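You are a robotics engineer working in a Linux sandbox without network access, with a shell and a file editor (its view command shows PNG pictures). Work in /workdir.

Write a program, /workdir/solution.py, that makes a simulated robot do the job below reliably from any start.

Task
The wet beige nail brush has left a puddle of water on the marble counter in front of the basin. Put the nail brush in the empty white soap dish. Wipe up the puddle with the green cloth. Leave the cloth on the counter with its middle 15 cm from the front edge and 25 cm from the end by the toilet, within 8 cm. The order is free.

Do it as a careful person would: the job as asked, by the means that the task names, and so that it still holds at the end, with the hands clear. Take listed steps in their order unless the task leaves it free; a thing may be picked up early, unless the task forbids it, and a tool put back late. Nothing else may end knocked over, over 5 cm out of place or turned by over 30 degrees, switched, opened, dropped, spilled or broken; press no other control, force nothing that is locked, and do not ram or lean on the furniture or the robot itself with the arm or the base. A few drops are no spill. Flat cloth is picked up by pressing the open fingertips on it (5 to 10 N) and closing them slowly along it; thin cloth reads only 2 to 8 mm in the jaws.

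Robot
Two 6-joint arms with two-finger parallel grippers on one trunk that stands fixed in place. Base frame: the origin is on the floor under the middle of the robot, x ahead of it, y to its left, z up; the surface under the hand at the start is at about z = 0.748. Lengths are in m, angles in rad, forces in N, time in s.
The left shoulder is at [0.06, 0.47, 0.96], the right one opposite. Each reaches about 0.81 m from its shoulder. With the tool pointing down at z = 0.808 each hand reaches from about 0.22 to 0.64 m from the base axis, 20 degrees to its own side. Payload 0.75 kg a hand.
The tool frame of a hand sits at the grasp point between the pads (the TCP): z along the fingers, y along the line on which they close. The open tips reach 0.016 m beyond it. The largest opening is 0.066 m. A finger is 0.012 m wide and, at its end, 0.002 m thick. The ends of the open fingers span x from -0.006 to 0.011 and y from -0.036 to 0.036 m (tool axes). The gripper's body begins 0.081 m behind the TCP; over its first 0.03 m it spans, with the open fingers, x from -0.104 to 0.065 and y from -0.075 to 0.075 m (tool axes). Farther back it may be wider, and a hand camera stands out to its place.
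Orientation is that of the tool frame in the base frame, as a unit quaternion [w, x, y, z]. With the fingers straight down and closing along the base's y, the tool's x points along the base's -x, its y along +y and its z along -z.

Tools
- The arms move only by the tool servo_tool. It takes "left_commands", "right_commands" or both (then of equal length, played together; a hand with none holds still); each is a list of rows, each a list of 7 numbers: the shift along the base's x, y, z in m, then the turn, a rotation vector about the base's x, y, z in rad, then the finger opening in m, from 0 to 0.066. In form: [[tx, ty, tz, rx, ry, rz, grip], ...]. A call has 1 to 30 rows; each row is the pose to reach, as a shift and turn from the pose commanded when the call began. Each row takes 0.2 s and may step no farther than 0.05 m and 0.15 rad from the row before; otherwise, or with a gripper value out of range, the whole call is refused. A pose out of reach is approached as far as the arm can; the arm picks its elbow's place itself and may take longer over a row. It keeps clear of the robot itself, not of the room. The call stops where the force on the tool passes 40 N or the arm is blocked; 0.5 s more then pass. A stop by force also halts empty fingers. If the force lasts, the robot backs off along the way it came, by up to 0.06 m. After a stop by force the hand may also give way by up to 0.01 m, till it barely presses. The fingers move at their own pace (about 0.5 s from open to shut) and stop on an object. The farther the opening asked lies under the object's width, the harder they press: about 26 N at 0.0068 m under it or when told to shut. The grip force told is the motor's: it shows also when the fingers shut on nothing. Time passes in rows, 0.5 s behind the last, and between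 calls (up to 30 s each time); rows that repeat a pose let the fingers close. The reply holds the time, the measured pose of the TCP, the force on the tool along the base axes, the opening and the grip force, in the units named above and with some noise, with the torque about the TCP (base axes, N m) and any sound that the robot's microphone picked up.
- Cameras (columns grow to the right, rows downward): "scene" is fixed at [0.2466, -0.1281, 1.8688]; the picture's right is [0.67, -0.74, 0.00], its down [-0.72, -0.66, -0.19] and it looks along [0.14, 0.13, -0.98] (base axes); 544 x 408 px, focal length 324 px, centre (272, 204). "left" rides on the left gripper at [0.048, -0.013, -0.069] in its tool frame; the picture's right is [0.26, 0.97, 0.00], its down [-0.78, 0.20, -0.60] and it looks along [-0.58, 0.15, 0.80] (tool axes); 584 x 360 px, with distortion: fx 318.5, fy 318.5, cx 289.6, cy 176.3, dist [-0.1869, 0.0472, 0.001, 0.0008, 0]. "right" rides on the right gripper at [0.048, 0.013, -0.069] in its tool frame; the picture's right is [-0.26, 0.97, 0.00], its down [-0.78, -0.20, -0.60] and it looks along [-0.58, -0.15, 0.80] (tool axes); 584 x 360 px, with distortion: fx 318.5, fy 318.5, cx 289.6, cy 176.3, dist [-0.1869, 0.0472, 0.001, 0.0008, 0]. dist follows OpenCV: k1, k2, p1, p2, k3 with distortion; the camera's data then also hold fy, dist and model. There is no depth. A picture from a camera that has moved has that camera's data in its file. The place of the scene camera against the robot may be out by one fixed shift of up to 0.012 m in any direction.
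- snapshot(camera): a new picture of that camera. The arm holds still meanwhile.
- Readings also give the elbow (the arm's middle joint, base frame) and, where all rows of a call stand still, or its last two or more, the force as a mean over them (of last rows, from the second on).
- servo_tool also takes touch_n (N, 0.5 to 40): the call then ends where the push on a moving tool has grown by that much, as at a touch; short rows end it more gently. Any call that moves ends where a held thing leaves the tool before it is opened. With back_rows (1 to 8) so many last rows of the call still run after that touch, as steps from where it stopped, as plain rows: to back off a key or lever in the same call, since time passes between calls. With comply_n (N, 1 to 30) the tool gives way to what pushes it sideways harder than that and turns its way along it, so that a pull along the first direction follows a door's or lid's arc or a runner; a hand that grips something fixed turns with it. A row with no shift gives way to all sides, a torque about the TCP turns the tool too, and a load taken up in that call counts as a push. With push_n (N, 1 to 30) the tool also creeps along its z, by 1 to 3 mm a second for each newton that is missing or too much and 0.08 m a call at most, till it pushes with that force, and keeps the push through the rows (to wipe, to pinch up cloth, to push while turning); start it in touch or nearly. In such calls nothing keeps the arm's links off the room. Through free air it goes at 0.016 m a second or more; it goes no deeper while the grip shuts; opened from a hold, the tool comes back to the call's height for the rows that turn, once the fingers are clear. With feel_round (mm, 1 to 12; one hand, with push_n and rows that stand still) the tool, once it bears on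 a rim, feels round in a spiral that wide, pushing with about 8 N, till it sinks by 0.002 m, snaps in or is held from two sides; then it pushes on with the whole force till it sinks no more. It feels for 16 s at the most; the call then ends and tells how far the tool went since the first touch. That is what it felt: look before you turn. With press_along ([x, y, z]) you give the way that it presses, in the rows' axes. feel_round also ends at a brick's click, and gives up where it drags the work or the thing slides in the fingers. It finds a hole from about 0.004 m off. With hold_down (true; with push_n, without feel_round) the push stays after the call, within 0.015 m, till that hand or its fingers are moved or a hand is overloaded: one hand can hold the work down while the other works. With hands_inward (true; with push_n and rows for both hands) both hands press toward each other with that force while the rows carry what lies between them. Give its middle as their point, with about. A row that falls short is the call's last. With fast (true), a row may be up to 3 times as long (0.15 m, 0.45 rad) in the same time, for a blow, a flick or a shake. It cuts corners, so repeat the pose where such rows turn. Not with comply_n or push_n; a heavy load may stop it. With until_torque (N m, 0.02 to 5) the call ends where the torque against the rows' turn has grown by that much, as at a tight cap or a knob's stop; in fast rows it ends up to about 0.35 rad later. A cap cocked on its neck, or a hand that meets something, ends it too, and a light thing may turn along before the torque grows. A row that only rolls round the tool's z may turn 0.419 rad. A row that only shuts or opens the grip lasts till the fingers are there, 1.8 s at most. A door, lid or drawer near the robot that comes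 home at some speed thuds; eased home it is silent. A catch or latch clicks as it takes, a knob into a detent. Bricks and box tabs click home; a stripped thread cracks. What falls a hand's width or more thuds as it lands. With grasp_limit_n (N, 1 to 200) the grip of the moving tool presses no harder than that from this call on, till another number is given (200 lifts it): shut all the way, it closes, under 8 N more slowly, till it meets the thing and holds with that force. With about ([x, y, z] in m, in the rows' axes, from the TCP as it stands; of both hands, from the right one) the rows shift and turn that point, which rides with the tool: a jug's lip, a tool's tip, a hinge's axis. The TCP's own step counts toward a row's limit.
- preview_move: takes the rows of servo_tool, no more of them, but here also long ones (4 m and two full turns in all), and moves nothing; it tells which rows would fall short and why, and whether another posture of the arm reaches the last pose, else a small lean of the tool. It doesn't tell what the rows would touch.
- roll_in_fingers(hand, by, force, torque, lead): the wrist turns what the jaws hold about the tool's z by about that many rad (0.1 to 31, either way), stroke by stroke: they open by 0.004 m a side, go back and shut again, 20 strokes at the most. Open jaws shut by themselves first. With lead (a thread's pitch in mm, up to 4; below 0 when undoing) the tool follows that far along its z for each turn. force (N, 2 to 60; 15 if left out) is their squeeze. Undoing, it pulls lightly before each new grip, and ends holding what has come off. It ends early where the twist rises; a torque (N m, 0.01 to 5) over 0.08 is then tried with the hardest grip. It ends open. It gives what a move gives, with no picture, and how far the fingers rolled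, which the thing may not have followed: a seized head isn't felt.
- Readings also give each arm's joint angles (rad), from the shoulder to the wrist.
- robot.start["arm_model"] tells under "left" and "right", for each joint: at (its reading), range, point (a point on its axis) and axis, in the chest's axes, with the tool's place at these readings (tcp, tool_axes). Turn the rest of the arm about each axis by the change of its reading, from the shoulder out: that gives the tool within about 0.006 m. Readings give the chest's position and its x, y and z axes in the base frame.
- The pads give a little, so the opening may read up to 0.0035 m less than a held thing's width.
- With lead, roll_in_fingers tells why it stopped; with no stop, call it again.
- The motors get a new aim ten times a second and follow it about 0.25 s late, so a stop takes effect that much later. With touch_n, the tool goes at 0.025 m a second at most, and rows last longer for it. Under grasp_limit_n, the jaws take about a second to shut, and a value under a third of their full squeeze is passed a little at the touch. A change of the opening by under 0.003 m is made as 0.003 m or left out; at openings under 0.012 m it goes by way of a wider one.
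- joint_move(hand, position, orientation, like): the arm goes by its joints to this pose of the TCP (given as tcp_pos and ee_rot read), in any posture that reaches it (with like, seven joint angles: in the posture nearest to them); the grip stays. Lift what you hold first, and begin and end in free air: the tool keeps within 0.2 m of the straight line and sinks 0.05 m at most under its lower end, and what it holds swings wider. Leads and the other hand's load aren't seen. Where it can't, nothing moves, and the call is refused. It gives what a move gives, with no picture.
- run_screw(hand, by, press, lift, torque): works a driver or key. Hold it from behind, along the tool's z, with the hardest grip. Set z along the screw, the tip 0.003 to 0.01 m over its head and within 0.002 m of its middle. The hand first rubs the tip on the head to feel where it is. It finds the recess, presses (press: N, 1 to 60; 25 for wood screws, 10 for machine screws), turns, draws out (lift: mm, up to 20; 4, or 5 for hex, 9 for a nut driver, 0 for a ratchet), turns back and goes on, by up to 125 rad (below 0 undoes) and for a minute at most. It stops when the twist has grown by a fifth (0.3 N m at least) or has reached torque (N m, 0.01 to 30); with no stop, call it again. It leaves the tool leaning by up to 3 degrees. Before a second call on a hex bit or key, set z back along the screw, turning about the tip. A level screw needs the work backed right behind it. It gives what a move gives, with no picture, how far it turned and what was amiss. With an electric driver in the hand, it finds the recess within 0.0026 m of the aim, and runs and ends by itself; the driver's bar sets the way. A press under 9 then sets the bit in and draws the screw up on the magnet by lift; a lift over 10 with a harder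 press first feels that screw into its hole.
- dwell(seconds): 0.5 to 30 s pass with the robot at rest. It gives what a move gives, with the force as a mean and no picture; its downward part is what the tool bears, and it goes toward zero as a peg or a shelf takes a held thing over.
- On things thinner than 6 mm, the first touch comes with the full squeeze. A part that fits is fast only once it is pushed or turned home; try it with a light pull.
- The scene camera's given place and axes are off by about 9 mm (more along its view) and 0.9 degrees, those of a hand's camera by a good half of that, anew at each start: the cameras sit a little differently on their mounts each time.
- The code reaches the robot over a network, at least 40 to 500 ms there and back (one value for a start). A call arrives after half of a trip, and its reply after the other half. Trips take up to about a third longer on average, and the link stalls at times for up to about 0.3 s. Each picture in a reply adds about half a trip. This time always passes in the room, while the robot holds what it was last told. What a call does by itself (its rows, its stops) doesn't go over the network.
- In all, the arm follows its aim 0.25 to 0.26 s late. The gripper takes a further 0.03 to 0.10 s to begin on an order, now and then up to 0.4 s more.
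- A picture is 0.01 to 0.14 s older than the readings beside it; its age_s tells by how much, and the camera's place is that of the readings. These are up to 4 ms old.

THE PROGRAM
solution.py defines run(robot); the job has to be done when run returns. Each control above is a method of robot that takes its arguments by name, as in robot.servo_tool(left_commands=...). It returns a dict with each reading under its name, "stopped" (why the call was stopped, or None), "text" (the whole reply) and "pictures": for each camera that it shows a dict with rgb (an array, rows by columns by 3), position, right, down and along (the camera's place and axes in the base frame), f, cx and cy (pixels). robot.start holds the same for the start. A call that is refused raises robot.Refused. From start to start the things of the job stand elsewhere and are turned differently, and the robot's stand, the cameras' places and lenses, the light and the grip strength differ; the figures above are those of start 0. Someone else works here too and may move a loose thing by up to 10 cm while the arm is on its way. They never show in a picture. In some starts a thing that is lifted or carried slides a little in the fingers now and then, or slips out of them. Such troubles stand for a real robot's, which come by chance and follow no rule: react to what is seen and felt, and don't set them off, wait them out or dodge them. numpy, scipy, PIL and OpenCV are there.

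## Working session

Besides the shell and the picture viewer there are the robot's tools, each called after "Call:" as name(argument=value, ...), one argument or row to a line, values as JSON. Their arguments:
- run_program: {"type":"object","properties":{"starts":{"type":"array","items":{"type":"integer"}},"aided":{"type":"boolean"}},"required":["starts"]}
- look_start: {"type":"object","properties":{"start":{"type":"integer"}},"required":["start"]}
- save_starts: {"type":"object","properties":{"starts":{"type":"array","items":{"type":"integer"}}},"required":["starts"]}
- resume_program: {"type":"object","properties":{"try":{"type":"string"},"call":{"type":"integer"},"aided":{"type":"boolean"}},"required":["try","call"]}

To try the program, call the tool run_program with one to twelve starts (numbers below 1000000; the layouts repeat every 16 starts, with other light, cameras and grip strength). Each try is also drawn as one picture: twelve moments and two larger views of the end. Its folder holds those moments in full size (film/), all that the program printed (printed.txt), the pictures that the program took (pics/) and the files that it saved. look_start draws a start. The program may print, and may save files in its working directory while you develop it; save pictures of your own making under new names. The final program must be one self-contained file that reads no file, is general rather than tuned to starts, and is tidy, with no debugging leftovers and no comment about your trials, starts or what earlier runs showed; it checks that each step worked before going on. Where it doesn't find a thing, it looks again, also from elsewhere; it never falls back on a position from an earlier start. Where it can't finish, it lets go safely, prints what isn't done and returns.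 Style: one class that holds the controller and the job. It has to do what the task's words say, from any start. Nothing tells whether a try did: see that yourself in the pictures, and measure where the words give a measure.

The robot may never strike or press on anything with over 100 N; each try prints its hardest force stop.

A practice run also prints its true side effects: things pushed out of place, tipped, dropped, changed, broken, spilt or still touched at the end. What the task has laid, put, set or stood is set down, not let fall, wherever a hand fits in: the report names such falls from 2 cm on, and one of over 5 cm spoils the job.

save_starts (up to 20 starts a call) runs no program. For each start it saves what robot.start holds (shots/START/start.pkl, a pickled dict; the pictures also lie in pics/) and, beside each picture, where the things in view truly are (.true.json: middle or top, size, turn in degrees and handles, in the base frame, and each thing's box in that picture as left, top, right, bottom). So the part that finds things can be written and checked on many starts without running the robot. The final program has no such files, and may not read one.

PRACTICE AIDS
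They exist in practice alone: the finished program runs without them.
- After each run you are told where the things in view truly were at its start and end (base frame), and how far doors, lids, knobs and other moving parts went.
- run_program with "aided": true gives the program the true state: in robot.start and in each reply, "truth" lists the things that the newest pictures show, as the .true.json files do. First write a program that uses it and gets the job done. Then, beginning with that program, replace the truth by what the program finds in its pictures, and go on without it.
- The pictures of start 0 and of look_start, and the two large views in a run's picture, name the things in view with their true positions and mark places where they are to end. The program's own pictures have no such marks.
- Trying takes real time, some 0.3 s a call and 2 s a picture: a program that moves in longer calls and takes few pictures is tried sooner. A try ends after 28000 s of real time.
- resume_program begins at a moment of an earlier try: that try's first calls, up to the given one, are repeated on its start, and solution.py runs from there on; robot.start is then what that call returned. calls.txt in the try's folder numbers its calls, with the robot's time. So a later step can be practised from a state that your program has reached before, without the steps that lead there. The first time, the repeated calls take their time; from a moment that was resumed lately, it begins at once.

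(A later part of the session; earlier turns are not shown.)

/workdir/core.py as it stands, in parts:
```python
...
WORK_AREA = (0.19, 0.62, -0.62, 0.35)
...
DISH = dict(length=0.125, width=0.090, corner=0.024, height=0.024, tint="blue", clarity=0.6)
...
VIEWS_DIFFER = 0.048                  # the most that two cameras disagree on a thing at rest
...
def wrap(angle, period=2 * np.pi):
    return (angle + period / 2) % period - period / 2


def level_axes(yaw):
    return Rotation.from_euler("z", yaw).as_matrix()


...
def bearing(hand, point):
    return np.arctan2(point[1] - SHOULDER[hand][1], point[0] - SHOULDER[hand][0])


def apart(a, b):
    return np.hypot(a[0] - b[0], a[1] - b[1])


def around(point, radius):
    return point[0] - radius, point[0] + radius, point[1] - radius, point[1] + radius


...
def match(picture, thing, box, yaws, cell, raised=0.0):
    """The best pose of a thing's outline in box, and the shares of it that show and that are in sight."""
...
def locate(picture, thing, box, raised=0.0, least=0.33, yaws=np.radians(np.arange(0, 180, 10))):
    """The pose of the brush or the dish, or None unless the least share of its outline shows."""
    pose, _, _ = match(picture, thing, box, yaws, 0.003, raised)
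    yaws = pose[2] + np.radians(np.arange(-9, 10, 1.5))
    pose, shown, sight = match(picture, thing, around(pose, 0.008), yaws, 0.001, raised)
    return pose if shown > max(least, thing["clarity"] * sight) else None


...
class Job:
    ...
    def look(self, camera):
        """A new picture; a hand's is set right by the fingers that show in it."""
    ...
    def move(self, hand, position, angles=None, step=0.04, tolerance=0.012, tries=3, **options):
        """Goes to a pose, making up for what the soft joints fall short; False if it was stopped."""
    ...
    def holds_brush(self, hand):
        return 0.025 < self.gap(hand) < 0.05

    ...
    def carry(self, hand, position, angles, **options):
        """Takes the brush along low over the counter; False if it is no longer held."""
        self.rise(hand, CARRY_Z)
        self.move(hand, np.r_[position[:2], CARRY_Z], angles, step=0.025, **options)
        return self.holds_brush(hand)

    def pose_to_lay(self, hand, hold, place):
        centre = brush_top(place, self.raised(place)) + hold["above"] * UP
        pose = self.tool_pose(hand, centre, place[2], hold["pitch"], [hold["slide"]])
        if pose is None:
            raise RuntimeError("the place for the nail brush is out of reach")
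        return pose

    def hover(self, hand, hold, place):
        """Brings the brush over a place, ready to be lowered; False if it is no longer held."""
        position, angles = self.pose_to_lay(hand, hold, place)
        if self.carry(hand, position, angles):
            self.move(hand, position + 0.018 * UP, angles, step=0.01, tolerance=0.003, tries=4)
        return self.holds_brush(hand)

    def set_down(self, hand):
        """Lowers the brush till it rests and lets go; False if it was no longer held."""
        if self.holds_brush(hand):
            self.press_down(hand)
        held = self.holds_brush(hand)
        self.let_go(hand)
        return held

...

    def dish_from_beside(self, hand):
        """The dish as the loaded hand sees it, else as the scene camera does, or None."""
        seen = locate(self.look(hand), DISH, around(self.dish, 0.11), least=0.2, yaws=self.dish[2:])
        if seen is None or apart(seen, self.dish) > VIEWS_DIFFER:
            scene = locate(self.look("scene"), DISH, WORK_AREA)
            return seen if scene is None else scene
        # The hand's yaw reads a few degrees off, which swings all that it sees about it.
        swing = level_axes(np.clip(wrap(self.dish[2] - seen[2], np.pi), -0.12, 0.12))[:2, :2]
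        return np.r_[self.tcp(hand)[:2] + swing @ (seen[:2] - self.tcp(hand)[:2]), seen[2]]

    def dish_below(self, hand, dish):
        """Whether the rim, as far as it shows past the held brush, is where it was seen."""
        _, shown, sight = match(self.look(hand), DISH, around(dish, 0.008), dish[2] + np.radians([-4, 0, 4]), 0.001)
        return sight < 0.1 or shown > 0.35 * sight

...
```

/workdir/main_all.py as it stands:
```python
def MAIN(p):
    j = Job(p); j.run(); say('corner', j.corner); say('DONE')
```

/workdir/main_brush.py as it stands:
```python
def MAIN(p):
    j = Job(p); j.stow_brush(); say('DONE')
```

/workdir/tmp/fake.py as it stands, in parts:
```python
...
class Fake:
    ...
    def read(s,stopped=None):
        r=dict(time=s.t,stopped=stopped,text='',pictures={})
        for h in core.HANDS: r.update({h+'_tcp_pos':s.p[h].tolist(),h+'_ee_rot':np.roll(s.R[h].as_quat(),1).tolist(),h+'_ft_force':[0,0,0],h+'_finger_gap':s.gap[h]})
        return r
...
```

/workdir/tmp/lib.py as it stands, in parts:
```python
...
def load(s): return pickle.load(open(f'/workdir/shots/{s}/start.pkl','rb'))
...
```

View /workdir/tmp/v.png

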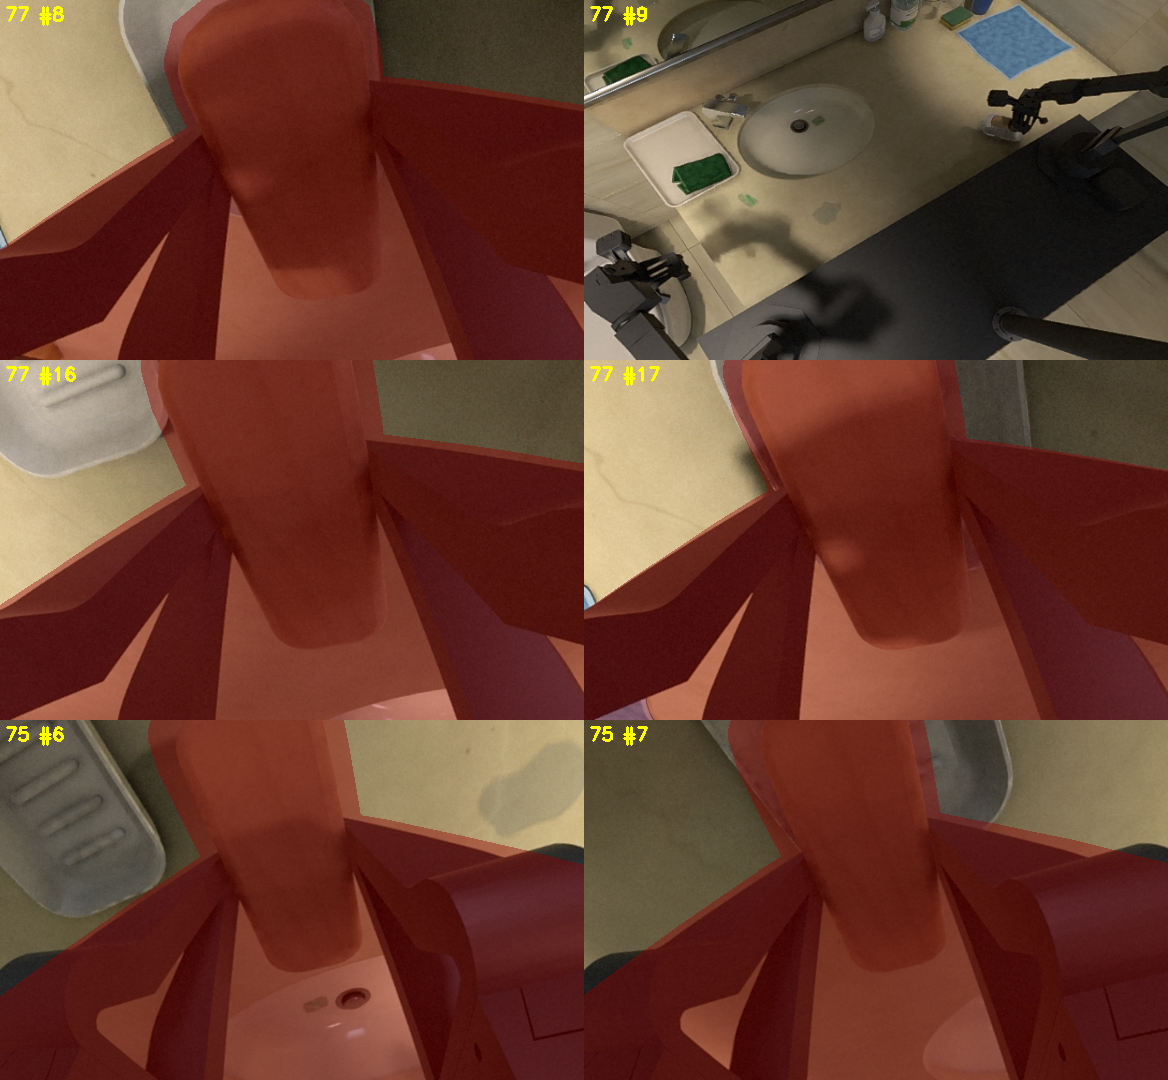

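```bash
cd /workdir/tmp && cat > ts9.py <<'E'
import sys,glob,pickle,numpy as np; sys.path.insert(0,'..'); import core as C
from scipy.spatial.transform import Rotation as R
import multiprocessing as mp
def one(d):
    log=pickle.load(open(d+'/log.pkl','rb')); out=[]
    for c,p,*_ in log: p['free']=np.float32(p['free'])
    dish0=None; slide=None
    for i,(c,p,last,T,who) in enumerate(log):
        tcp=np.array(last['right_tcp_pos']); ax=R.from_quat(np.roll(last['right_ee_rot'],-1)).as_matrix(); yaw=R.from_matrix(ax*[-1,1,-1]).as_euler('ZYX')[0]
        if c=='scene' and dish0 is None: dish0=C.locate(p,C.DISH,C.WORK_AREA)
        if c=='right' and 'take_brush<stow' in who and tcp[2]<0.79:
            b=C.locate(p,C.BRUSH,C.around(tcp,0.06))
            if b is not None: off=(b[:2]-tcp[:2])@C.level_axes(yaw)[:2,:2]
        if c=='right' and 'dish_from_beside' in who:
            s=C.locate(p,C.DISH,C.around(dish0,0.11),least=0.1,yaws=dish0[2:]); stcp=tcp
            s0=None if s is None else C.match(p,C.DISH,C.around(s,0.012),dish0[2:],0.001)[0]
        if c=='right' and 'dish_below' in who and s is not None:
            Rz=C.level_axes(yaw)[:2,:2]
            believed=tcp[:2]+Rz@[off[0],0]
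            target=np.array(T['soap dish']['centre'][:2])+believed-T['nail brush']['centre'][:2]
            sw=np.clip(C.wrap(dish0[2]-s[2],np.pi),-.12,.12)
            e=[(stcp[:2]+C.level_axes(k*sw)[:2,:2]@(s[:2]-stcp[:2])-target)@Rz for k in (0,.5,1)]
            below=C.match(p,C.DISH,C.around(s,0.03),s[2]+np.radians([-4,0,4]),0.001)
            e+=[(s0[:2]-target)@Rz,(dish0[:2]-target)@Rz,(below[0][:2]-target)@Rz]
            return d[-2:],np.array(e),np.degrees(sw),below[1:],(stcp[:2]-s[:2])@Rz
ds=sorted(glob.glob('../runs/01[3456]_*'))
with mp.Pool() as P: res=[r for r in P.map(one,ds) if r]
for n,e,sw,b,rel in res: print(n,' '.join('(%3.0f %3.0f)'%tuple(1000*x) for x in e),'swing %.0f'%sw,'below %.2f/%.2f'%b,np.round(rel,2))
E=np.array([r[1] for r in res])*1000; print('mean',E.mean(0).round(1).tolist()); print('sd',E.std(0).round(1).tolist())
E
python ts9.py
```

```text
63 ( 11  -7) (  6  -7) (  1  -7) ( 12  -8) ( 11  12) (  1  -1) swing -4 below 0.22/0.22 [0.   0.13]
64 (  6   1) (  1   1) ( -4   0) (  6  -2) ( -2   1) (  0  -2) swing -7 below 0.13/0.14 [-0.01  0.08]
65 (  4  -5) (  7  -4) (  9  -3) (  4  -4) (  7 -10) (-30  -4) swing 3 below 0.21/0.22 [-0.04  0.1 ]
66 (  7  -3) (  6  -3) (  4  -3) (  7  -2) (  5  28) (-12  -2) swing -1 below 0.21/0.22 [0.03 0.13]
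67 (  2   1) (  8   0) ( 14  -1) (  3   0) ( -3   7) (  4  -2) swing 6 below 0.27/0.28 [0.03 0.11]
68 (  2   3) (  3   3) (  4   3) (  2   3) (  1   8) (  8   0) swing 1 below 0.29/0.31 [-0.01  0.1 ]
69 (  1  -3) (  6  -2) ( 11  -1) (  3  -3) (  5  -9) (-25  -3) swing 6 below 0.24/0.25 [-0.02  0.09]
70 (  7  -7) (  7  -7) (  7  -7) (  7  -7) ( 13  12) ( -1  -4) swing 0 below 0.19/0.19 [-0.02  0.12]
71 ( -6   2) ( -6   2) ( -6   2) ( -6   2) ( -2   5) (  1   1) swing 0 below 0.27/0.28 [-0.02  0.1 ]
72 ( -6  -1) (-10  -1) (-13  -2) ( -7  -2) ( 34  -7) (  4  -2) swing 4 below 0.21/0.22 [-0.  -0.1]
73 ( -1  -1) (  3   0) (  7   2) ( -1  -1) (-12  10) (  3  -0) swing 4 below 0.24/0.25 [-0.04  0.11]
74 (  3   3) ( -2   2) ( -7   1) (  3   1) ( -2   0) (  8  -1) swing -6 below 0.17/0.19 [-0.03  0.09]
75 ( 20  -7) ( 26  -7) ( 32  -8) ( 17  -7) (  7   4) ( -2  -7) swing 6 below 0.16/0.17 [0.02 0.12]
76 (  1  -4) ( -0  -4) ( -1  -3) (  1  -5) (  8   8) ( -1  -0) swing 2 below 0.21/0.22 [-0.03 -0.06]
77 ( -4   3) (  0  -0) (  5  -3) ( -4   4) ( 16   5) ( -3   0) swing 6 below 0.13/0.14 [0.07 0.09]
78 ( -3   5) ( -6   4) ( -9   4) ( -3   5) (  7  13) (  1  -1) swing -3 below 0.24/0.25 [-0.02  0.12]
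79 (  6  -3) (  4  -4) (  2  -4) (  6  -3) (  2  -4) ( -2  -1) swing -3 below 0.13/0.14 [-0.01  0.07]
80 (  9   1) (  9   1) (  9   1) (  9   1) ( -8  -7) (  3  -1) swing 0 below 0.26/0.28 [-0.04  0.1 ]
81 (  3  -4) (  8  -5) ( 13  -7) (  2  -6) ( -2  -7) ( -9  -3) swing 6 below 0.13/0.14 [0.03 0.09]
82 (  7   2) (  6   2) (  5   2) (  7   1) ( 13 -15) (  4  -1) swing -1 below 0.26/0.28 [0.   0.08]
mean [[3.5, -1.2], [3.9, -1.4], [4.2, -1.6], [3.4, -1.5], [4.9, 2.7], [-2.4, -1.8]]
sd [[6.1, 3.7], [7.2, 3.5], [9.8, 3.5], [5.8, 3.7], [9.7, 10.0], [9.6, 1.7]]
```

```bash
cd /workdir && cp core.py core_016.py && python - <<'E'
s=open('core.py').read()
old=s[s.index("    def dish_from_beside(self, hand):"):s.index("    def dish_below(self, hand, dish):")]
new='''    def dish_from_beside(self, hand):
        """The dish as the loaded hand sees it, else as the scene camera does, or None."""
        seen = locate(self.look(hand), DISH, around(self.dish, 0.11), least=0.12, yaws=self.dish[2:])
        if seen is not None and apart(seen, self.dish) < VIEWS_DIFFER:
            return seen
        scene = locate(self.look("scene"), DISH, WORK_AREA)
        return seen if scene is None else scene

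'''
s=s.replace(old,new)
old=s[s.index("    def hover(self, hand, hold, place):"):s.index("    def set_down(self, hand):")]
new='''    def hover(self, hand, hold, place):
        """Brings the brush over a place, a little short as the arm stretches when it presses; False if it fell."""
        position, angles = self.pose_to_lay(hand, hold, place)
        if self.carry(hand, position, angles):
            over = position + level_axes(bearing(hand, position)) @ [-0.004, 0, 0.018]
            self.move(hand, over, angles, step=0.01, tolerance=0.003, tries=4)
        return self.holds_brush(hand)

'''
s=s.replace(old,new)
open('core.py','w').write(s)
E
cat core.py devtail.py main_all.py > tmp/soltest.py; cat core.py devtail.py main_brush.py > solution.py; cd tmp; python scen.py 'dishfar:*' 'dishnear:*' 'slipdish:0,3,5,11,13'
```

```text
dishfar0 ok 82 ; dishfar1 ok 82 ; dishfar2 ok 83 ; dishfar3 ok 83 ; 
!! dishfar4 {'inside': 0.016, 'water': 0, 'cloth': 0.0, 'held': [], 'calls': 99, 'left': 0} 
; dishfar5 ok 82 ; dishfar6 ok 82 ; dishfar7 ok 82 ; dishfar8 ok 82 ; dishfar9 ok 82 ; dishfar10 ok 82 ; dishfar11 ok 82 ; dishfar12 ok 82 ; dishfar13 ok 82 ; dishfar14 ok 82 ; dishfar15 ok 82 ; dishnear0 ok 96 ; dishnear1 ok 103 ; dishnear2 ok 104 ; dishnear3 ok 113 ; dishnear4 ok 103 ; dishnear5 ok 103 ; dishnear6 ok 96 ; dishnear7 ok 103 ; dishnear8 ok 103 ; dishnear9 ok 96 ; dishnear10 ok 96 ; dishnear11 ok 96 ; dishnear12 ok 103 ; dishnear13 ok 82 ; dishnear14 ok 96 ; dishnear15 ok 103 ; slipdish0 ok 94 ; slipdish3 ok 95 ; slipdish5 ok 94 ; slipdish11 ok 94 ; slipdish13 ok 92 
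```

Call:
run_program(
  starts=[83,85,88,91,92,93,94,95,97,101,107,109],
  aided=true,
)

```text
start 83: the program ran to its end; ended at 49 s after 31 calls; force stops 0; side effects: none; picture: runs/017_start83/film.png
truly, at the start (base frame, m): nail brush middle [0.364, 0.041, 0.765], turned -26.0 degrees; soap dish top [0.394, -0.239, 0.758], turned -96.0 degrees; green cloth middle [0.688, 0.372, 0.76], its own corners [[0.697, 0.46, 0.752], [0.746, 0.417, 0.754], [0.712, 0.467, 0.752], [0.668, 0.401, 0.757]], 21% lying open; counter front strip top [0.335, -0.2, 0.748], turned -90.0 degrees; soap dish middle [0.394, -0.239, 0.76], turned -96.0 degrees
truly, at the end (base frame, m): nail brush middle [0.388, -0.239, 0.774], turned 78.0 degrees; soap dish top [0.392, -0.239, 0.758], turned -96.0 degrees; green cloth middle [0.688, 0.372, 0.76], its own corners [[0.697, 0.46, 0.752], [0.746, 0.417, 0.754], [0.712, 0.467, 0.752], [0.668, 0.401, 0.757]], 21% lying open; counter front strip top [0.335, -0.2, 0.748], turned -90.0 degrees; soap dish middle [0.392, -0.239, 0.76], turned -96.0 degrees; towel ring middle [0.156, 0.385, 0.604], turned to 0.0 degrees (shut 0.0, open 100.0)
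truly, parts that move: towel ring turns from 0 (shut) to 100 (open) degrees: 0 at the start, 0 to 0 on the way, 0 at the end; pop-up drain stopper slides from 0 (shut) to 10 (open) mm: -0 at the start, -0 to -0 on the way, -0 at the end

start 85: the program ran to its end; ended at 38 s after 30 calls; force stops 0; side effects: none; picture: runs/017_start85/film.png
truly, at the start (base frame, m): nail brush middle [0.344, -0.006, 0.765], turned -170.0 degrees; soap dish top [0.408, -0.257, 0.758], turned -154.0 degrees; green cloth middle [0.638, 0.372, 0.76], its own corners [[0.647, 0.46, 0.752], [0.696, 0.417, 0.754], [0.662, 0.467, 0.752], [0.618, 0.401, 0.757]], 21% lying open; counter front strip top [0.285, -0.2, 0.748], turned -90.0 degrees; soap dish middle [0.408, -0.257, 0.76], turned -154.0 degrees; white tray middle [0.73, 0.4, 0.756], turned -88.0 degrees
truly, at the end (base frame, m): nail brush middle [0.409, -0.262, 0.774], turned -155.0 degrees; soap dish top [0.408, -0.257, 0.758], turned -155.0 degrees; green cloth middle [0.638, 0.372, 0.76], its own corners [[0.647, 0.46, 0.752], [0.696, 0.417, 0.754], [0.662, 0.467, 0.752], [0.618, 0.401, 0.757]], 21% lying open; counter front strip top [0.285, -0.2, 0.748], turned -90.0 degrees; soap dish middle [0.408, -0.257, 0.76], turned -155.0 degrees
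truly, parts that move: pop-up drain stopper slides from 0 (shut) to 10 (open) mm: -0 at the start, -0 to -0 on the way, -0 at the end

start 88: the program ran to its end; ended at 81 s after 62 calls; force stops 0; side effects: none; picture: runs/017_start88/film.png
truly, at the start (base frame, m): nail brush middle [0.444, -0.028, 0.765], turned 93.0 degrees; soap dish top [0.43, -0.23, 0.758], turned 64.0 degrees; green cloth middle [0.688, 0.372, 0.76], its own corners [[0.697, 0.46, 0.752], [0.746, 0.417, 0.754], [0.712, 0.467, 0.752], [0.668, 0.401, 0.757]], 21% lying open; counter front strip top [0.335, -0.2, 0.748], turned -90.0 degrees; soap dish middle [0.43, -0.23, 0.76], turned 64.0 degrees; white tray middle [0.78, 0.4, 0.756], turned -88.0 degrees; tap lever middle [0.848, 0.197, 0.844], turned to -0.0 degrees (shut 0.0, open 40.0)
truly, at the end (base frame, m): nail brush middle [0.431, -0.228, 0.774], turned 67.0 degrees; soap dish top [0.43, -0.229, 0.758], turned 63.0 degrees; green cloth middle [0.688, 0.372, 0.76], its own corners [[0.697, 0.46, 0.752], [0.746, 0.417, 0.754], [0.712, 0.467, 0.752], [0.668, 0.401, 0.757]], 21% lying open; counter front strip top [0.335, -0.2, 0.748], turned -90.0 degrees; soap dish middle [0.43, -0.229, 0.76], turned 63.0 degrees; towel ring middle [0.156, 0.385, 0.604], turned to 0.0 degrees (shut 0.0, open 100.0)
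truly, parts that move: tap lever turns from 0 (shut) to 40 (open) degrees: -0 at the start, -0 to -0 on the way, -0 at the end; towel ring turns from 0 (shut) to 100 (open) degrees: 0 at the start, 0 to 0 on the way, 0 at the end; pop-up drain stopper slides from 0 (shut) to 10 (open) mm: -0 at the start, -0 to -0 on the way, -0 at the end

start 91: the program ran to its end; ended at 234 s after 157 calls; force stops 3, the hardest at 49 N; side effects: none; picture: runs/017_start91/film.png
truly, at the start (base frame, m): nail brush middle [0.295, 0.073, 0.765], turned 163.0 degrees; soap dish top [0.249, -0.108, 0.758], turned 6.0 degrees; green cloth middle [0.638, 0.372, 0.76], its own corners [[0.647, 0.46, 0.752], [0.696, 0.417, 0.754], [0.662, 0.467, 0.752], [0.618, 0.401, 0.757]], 21% lying open; counter front strip top [0.285, -0.2, 0.748], turned -90.0 degrees; soap dish middle [0.249, -0.108, 0.76], turned 6.0 degrees; white tray middle [0.73, 0.4, 0.756], turned -88.0 degrees
truly, at the end (base frame, m): nail brush middle [0.26, -0.125, 0.774], turned 168.0 degrees; soap dish top [0.252, -0.122, 0.758], turned -3.0 degrees; green cloth middle [0.638, 0.372, 0.76], its own corners [[0.647, 0.46, 0.752], [0.696, 0.417, 0.754], [0.662, 0.467, 0.752], [0.618, 0.401, 0.757]], 21% lying open; counter front strip top [0.285, -0.2, 0.748], turned -90.0 degrees; soap dish middle [0.252, -0.122, 0.76], turned -3.0 degrees

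start 92: the program ran to its end; ended at 55 s after 36 calls; force stops 0; side effects: none; picture: runs/017_start92/film.png
truly, at the start (base frame, m): nail brush middle [0.357, -0.268, 0.765], turned 58.0 degrees; soap dish top [0.355, -0.465, 0.758], turned -141.0 degrees; green cloth middle [0.688, 0.372, 0.76], its own corners [[0.697, 0.46, 0.752], [0.746, 0.417, 0.754], [0.712, 0.467, 0.752], [0.668, 0.401, 0.757]], 21% lying open; counter front strip top [0.335, -0.2, 0.748], turned -90.0 degrees
truly, at the end (base frame, m): nail brush middle [0.361, -0.466, 0.774], turned 37.0 degrees; soap dish top [0.355, -0.465, 0.758], turned -141.0 degrees; green cloth middle [0.688, 0.372, 0.76], its own corners [[0.697, 0.46, 0.752], [0.746, 0.417, 0.754], [0.712, 0.467, 0.752], [0.668, 0.401, 0.757]], 21% lying open; counter front strip top [0.335, -0.2, 0.748], turned -90.0 degrees; soap dish middle [0.355, -0.465, 0.76], turned -141.0 degrees; blue cloth middle [0.609, -0.734, 0.749], its own corners [[0.462, -0.879, 0.749], [0.743, -0.881, 0.749], [0.751, -0.598, 0.749], [0.469, -0.595, 0.749]], 100% lying open; towel ring middle [0.156, 0.385, 0.604], turned to 0.0 degrees (shut 0.0, open 100.0)
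truly, parts that move: towel ring turns from 0 (shut) to 100 (open) degrees: 0 at the start, 0 to 0 on the way, 0 at the end

start 93: the program ran to its end; ended at 51 s after 39 calls; force stops 0; side effects: none; picture: runs/017_start93/film.png
truly, at the start (base frame, m): nail brush middle [0.236, -0.161, 0.765], turned -51.0 degrees; soap dish top [0.276, -0.432, 0.758], turned -145.0 degrees; green cloth middle [0.638, 0.372, 0.76], its own corners [[0.647, 0.46, 0.752], [0.696, 0.417, 0.754], [0.662, 0.467, 0.752], [0.618, 0.401, 0.757]], 21% lying open; counter front strip top [0.285, -0.2, 0.748], turned -90.0 degrees; tap lever middle [0.798, 0.197, 0.844], turned to -0.0 degrees (shut 0.0, open 40.0); white tray middle [0.73, 0.4, 0.756], turned -88.0 degrees; tap temperature dial middle [0.817, 0.196, 0.836], turned to 0.0 degrees (shut 0.0, open 90.0); soap dish middle [0.276, -0.432, 0.76], turned -145.0 degrees
truly, at the end (base frame, m): nail brush middle [0.267, -0.436, 0.774], turned 36.0 degrees; soap dish top [0.276, -0.432, 0.758], turned -145.0 degrees; green cloth middle [0.638, 0.372, 0.76], its own corners [[0.647, 0.46, 0.752], [0.696, 0.417, 0.754], [0.662, 0.467, 0.752], [0.618, 0.401, 0.757]], 21% lying open; counter front strip top [0.285, -0.2, 0.748], turned -90.0 degrees; soap dish middle [0.276, -0.432, 0.76], turned -145.0 degrees; blue cloth middle [0.559, -0.734, 0.749], its own corners [[0.412, -0.879, 0.749], [0.693, -0.881, 0.749], [0.701, -0.598, 0.749], [0.419, -0.595, 0.749]], 100% lying open
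truly, parts that move: tap lever turns from 0 (shut) to 40 (open) degrees: -0 at the start, -0 to -0 on the way, -0 at the end; tap temperature dial turns from 0 (shut) to 90 (open) degrees: 0 at the start, 0 to 0 on the way, 0 at the end

start 94: the program ran to its end; ended at 42 s after 29 calls; force stops 0; side effects: none; picture: runs/017_start94/film.png
truly, at the start (base frame, m): nail brush middle [0.346, 0.073, 0.765], turned -129.0 degrees; soap dish top [0.424, -0.157, 0.758], turned -155.0 degrees; green cloth middle [0.638, 0.422, 0.76], its own corners [[0.647, 0.51, 0.752], [0.696, 0.467, 0.754], [0.662, 0.517, 0.752], [0.618, 0.451, 0.757]], 21% lying open; counter front strip top [0.285, -0.15, 0.748], turned -90.0 degrees; soap dish middle [0.424, -0.157, 0.76], turned -155.0 degrees; white tray middle [0.73, 0.45, 0.756], turned -88.0 degrees
truly, at the end (base frame, m): nail brush middle [0.419, -0.158, 0.774], turned -156.0 degrees; soap dish top [0.424, -0.157, 0.758], turned -155.0 degrees; green cloth middle [0.638, 0.422, 0.76], its own corners [[0.647, 0.51, 0.752], [0.696, 0.467, 0.754], [0.662, 0.517, 0.752], [0.618, 0.451, 0.757]], 21% lying open; counter front strip top [0.285, -0.15, 0.748], turned -90.0 degrees; soap dish middle [0.424, -0.157, 0.76], turned -155.0 degrees
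truly, parts that move: pop-up drain stopper slides from 0 (shut) to 10 (open) mm: -0 at the start, -0 to -0 on the way, -0 at the end

start 95: the program ran to its end; ended at 67 s after 52 calls; force stops 0; side effects: none; picture: runs/017_start95/film.png
truly, at the start (base frame, m): nail brush middle [0.33, -0.093, 0.765], turned 13.0 degrees; soap dish top [0.369, -0.226, 0.758], turned 22.0 degrees; green cloth middle [0.638, 0.372, 0.76], its own corners [[0.647, 0.46, 0.752], [0.696, 0.417, 0.754], [0.662, 0.467, 0.752], [0.618, 0.401, 0.757]], 21% lying open; counter front strip top [0.285, -0.2, 0.748], turned -90.0 degrees; soap dish middle [0.369, -0.226, 0.76], turned 22.0 degrees
truly, at the end (base frame, m): nail brush middle [0.363, -0.226, 0.774], turned 21.0 degrees; soap dish top [0.369, -0.226, 0.758], turned 22.0 degrees; green cloth middle [0.638, 0.372, 0.76], its own corners [[0.647, 0.46, 0.752], [0.696, 0.417, 0.754], [0.662, 0.467, 0.752], [0.618, 0.401, 0.757]], 21% lying open; soap dish middle [0.369, -0.226, 0.76], turned 22.0 degrees
truly, parts that move: pop-up drain stopper slides from 0 (shut) to 10 (open) mm: -0 at the start, -0 to -0 on the way, -0 at the end

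start 97: the program ran to its end; ended at 57 s after 38 calls; force stops 0; side effects: none; picture: runs/017_start97/film.png
truly, at the start (base frame, m): nail brush middle [0.346, -0.138, 0.765], turned -53.0 degrees; soap dish top [0.473, -0.387, 0.758], turned -145.0 degrees; green cloth middle [0.688, 0.372, 0.76], its own corners [[0.697, 0.46, 0.752], [0.746, 0.417, 0.754], [0.712, 0.467, 0.752], [0.668, 0.401, 0.757]], 21% lying open; counter front strip top [0.335, -0.2, 0.748], turned -90.0 degrees; soap dish middle [0.473, -0.387, 0.76], turned -145.0 degrees
truly, at the end (base frame, m): nail brush middle [0.481, -0.389, 0.774], turned 35.0 degrees; soap dish top [0.473, -0.387, 0.758], turned -145.0 degrees; green cloth middle [0.688, 0.372, 0.76], its own corners [[0.697, 0.46, 0.752], [0.746, 0.417, 0.754], [0.712, 0.467, 0.752], [0.668, 0.401, 0.757]], 21% lying open; counter front strip top [0.335, -0.2, 0.748], turned -90.0 degrees; soap dish middle [0.473, -0.387, 0.76], turned -145.0 degrees; blue cloth middle [0.609, -0.734, 0.749], its own corners [[0.462, -0.879, 0.749], [0.743, -0.881, 0.749], [0.751, -0.598, 0.749], [0.47, -0.595, 0.749]], 100% lying open
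truly, parts that move: pop-up drain stopper slides from 0 (shut) to 10 (open) mm: -0 at the start, -0 to -0 on the way, -0 at the end; soap pump bottle pump slides from 0 (shut) to 13 (open) mm: -0 at the start, -0 to -0 on the way, -0 at the end

start 101: the program ran to its end; ended at 47 s after 30 calls; force stops 0; side effects: none; picture: runs/017_start101/film.png
truly, at the start (base frame, m): nail brush middle [0.344, -0.006, 0.765], turned -170.0 degrees; soap dish top [0.408, -0.257, 0.758], turned -154.0 degrees; green cloth middle [0.638, 0.372, 0.76], its own corners [[0.647, 0.46, 0.752], [0.696, 0.417, 0.754], [0.662, 0.467, 0.752], [0.618, 0.401, 0.757]], 21% lying open; counter front strip top [0.285, -0.2, 0.748], turned -90.0 degrees; soap dish middle [0.408, -0.257, 0.76], turned -154.0 degrees; tap lever middle [0.798, 0.197, 0.844], turned to -0.0 degrees (shut 0.0, open 40.0); white tray middle [0.73, 0.4, 0.756], turned -88.0 degrees
truly, at the end (base frame, m): nail brush middle [0.411, -0.262, 0.774], turned -156.0 degrees; soap dish top [0.408, -0.257, 0.758], turned -155.0 degrees; green cloth middle [0.638, 0.372, 0.76], its own corners [[0.647, 0.46, 0.752], [0.696, 0.417, 0.754], [0.662, 0.467, 0.752], [0.618, 0.401, 0.757]], 21% lying open; counter front strip top [0.285, -0.2, 0.748], turned -90.0 degrees; soap dish middle [0.408, -0.257, 0.76], turned -155.0 degrees
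truly, parts that move: tap lever turns from 0 (shut) to 40 (open) degrees: -0 at the start, -0 to -0 on the way, -0 at the end; pop-up drain stopper slides from 0 (shut) to 10 (open) mm: -0 at the start, -0 to -0 on the way, -0 at the end

start 107: the program ran to its end; ended at 36 s after 30 calls; force stops 0; side effects: none; picture: runs/017_start107/film.png
truly, at the start (base frame, m): nail brush middle [0.295, 0.073, 0.765], turned 163.0 degrees; soap dish top [0.249, -0.108, 0.758], turned 6.0 degrees; green cloth middle [0.638, 0.372, 0.76], its own corners [[0.647, 0.46, 0.752], [0.696, 0.417, 0.754], [0.662, 0.467, 0.752], [0.618, 0.401, 0.757]], 21% lying open; counter front strip top [0.285, -0.2, 0.748], turned -90.0 degrees; soap dish middle [0.249, -0.108, 0.76], turned 6.0 degrees
truly, at the end (base frame, m): nail brush middle [0.258, -0.114, 0.774], turned -173.0 degrees; soap dish top [0.25, -0.108, 0.758], turned 6.0 degrees; green cloth middle [0.638, 0.372, 0.76], its own corners [[0.647, 0.46, 0.752], [0.696, 0.417, 0.754], [0.662, 0.467, 0.752], [0.618, 0.401, 0.757]], 21% lying open; counter front strip top [0.285, -0.2, 0.748], turned -90.0 degrees; soap dish middle [0.25, -0.108, 0.76], turned 6.0 degrees

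start 109: the program ran to its end; ended at 58 s after 33 calls; force stops 0; side effects: none; picture: runs/017_start109/film.png
truly, at the start (base frame, m): nail brush middle [0.236, -0.161, 0.765], turned -51.0 degrees; soap dish top [0.276, -0.432, 0.758], turned -145.0 degrees; green cloth middle [0.638, 0.372, 0.76], its own corners [[0.647, 0.46, 0.752], [0.696, 0.417, 0.754], [0.662, 0.467, 0.752], [0.618, 0.401, 0.757]], 21% lying open; counter front strip top [0.285, -0.2, 0.748], turned -90.0 degrees; soap dish middle [0.276, -0.432, 0.76], turned -145.0 degrees
truly, at the end (base frame, m): nail brush middle [0.268, -0.435, 0.774], turned -152.0 degrees; soap dish top [0.276, -0.432, 0.758], turned -145.0 degrees; green cloth middle [0.638, 0.372, 0.76], its own corners [[0.647, 0.46, 0.752], [0.696, 0.417, 0.754], [0.662, 0.467, 0.752], [0.618, 0.401, 0.757]], 21% lying open; counter front strip top [0.285, -0.2, 0.748], turned -90.0 degrees; soap dish middle [0.276, -0.432, 0.76], turned -145.0 degrees
```

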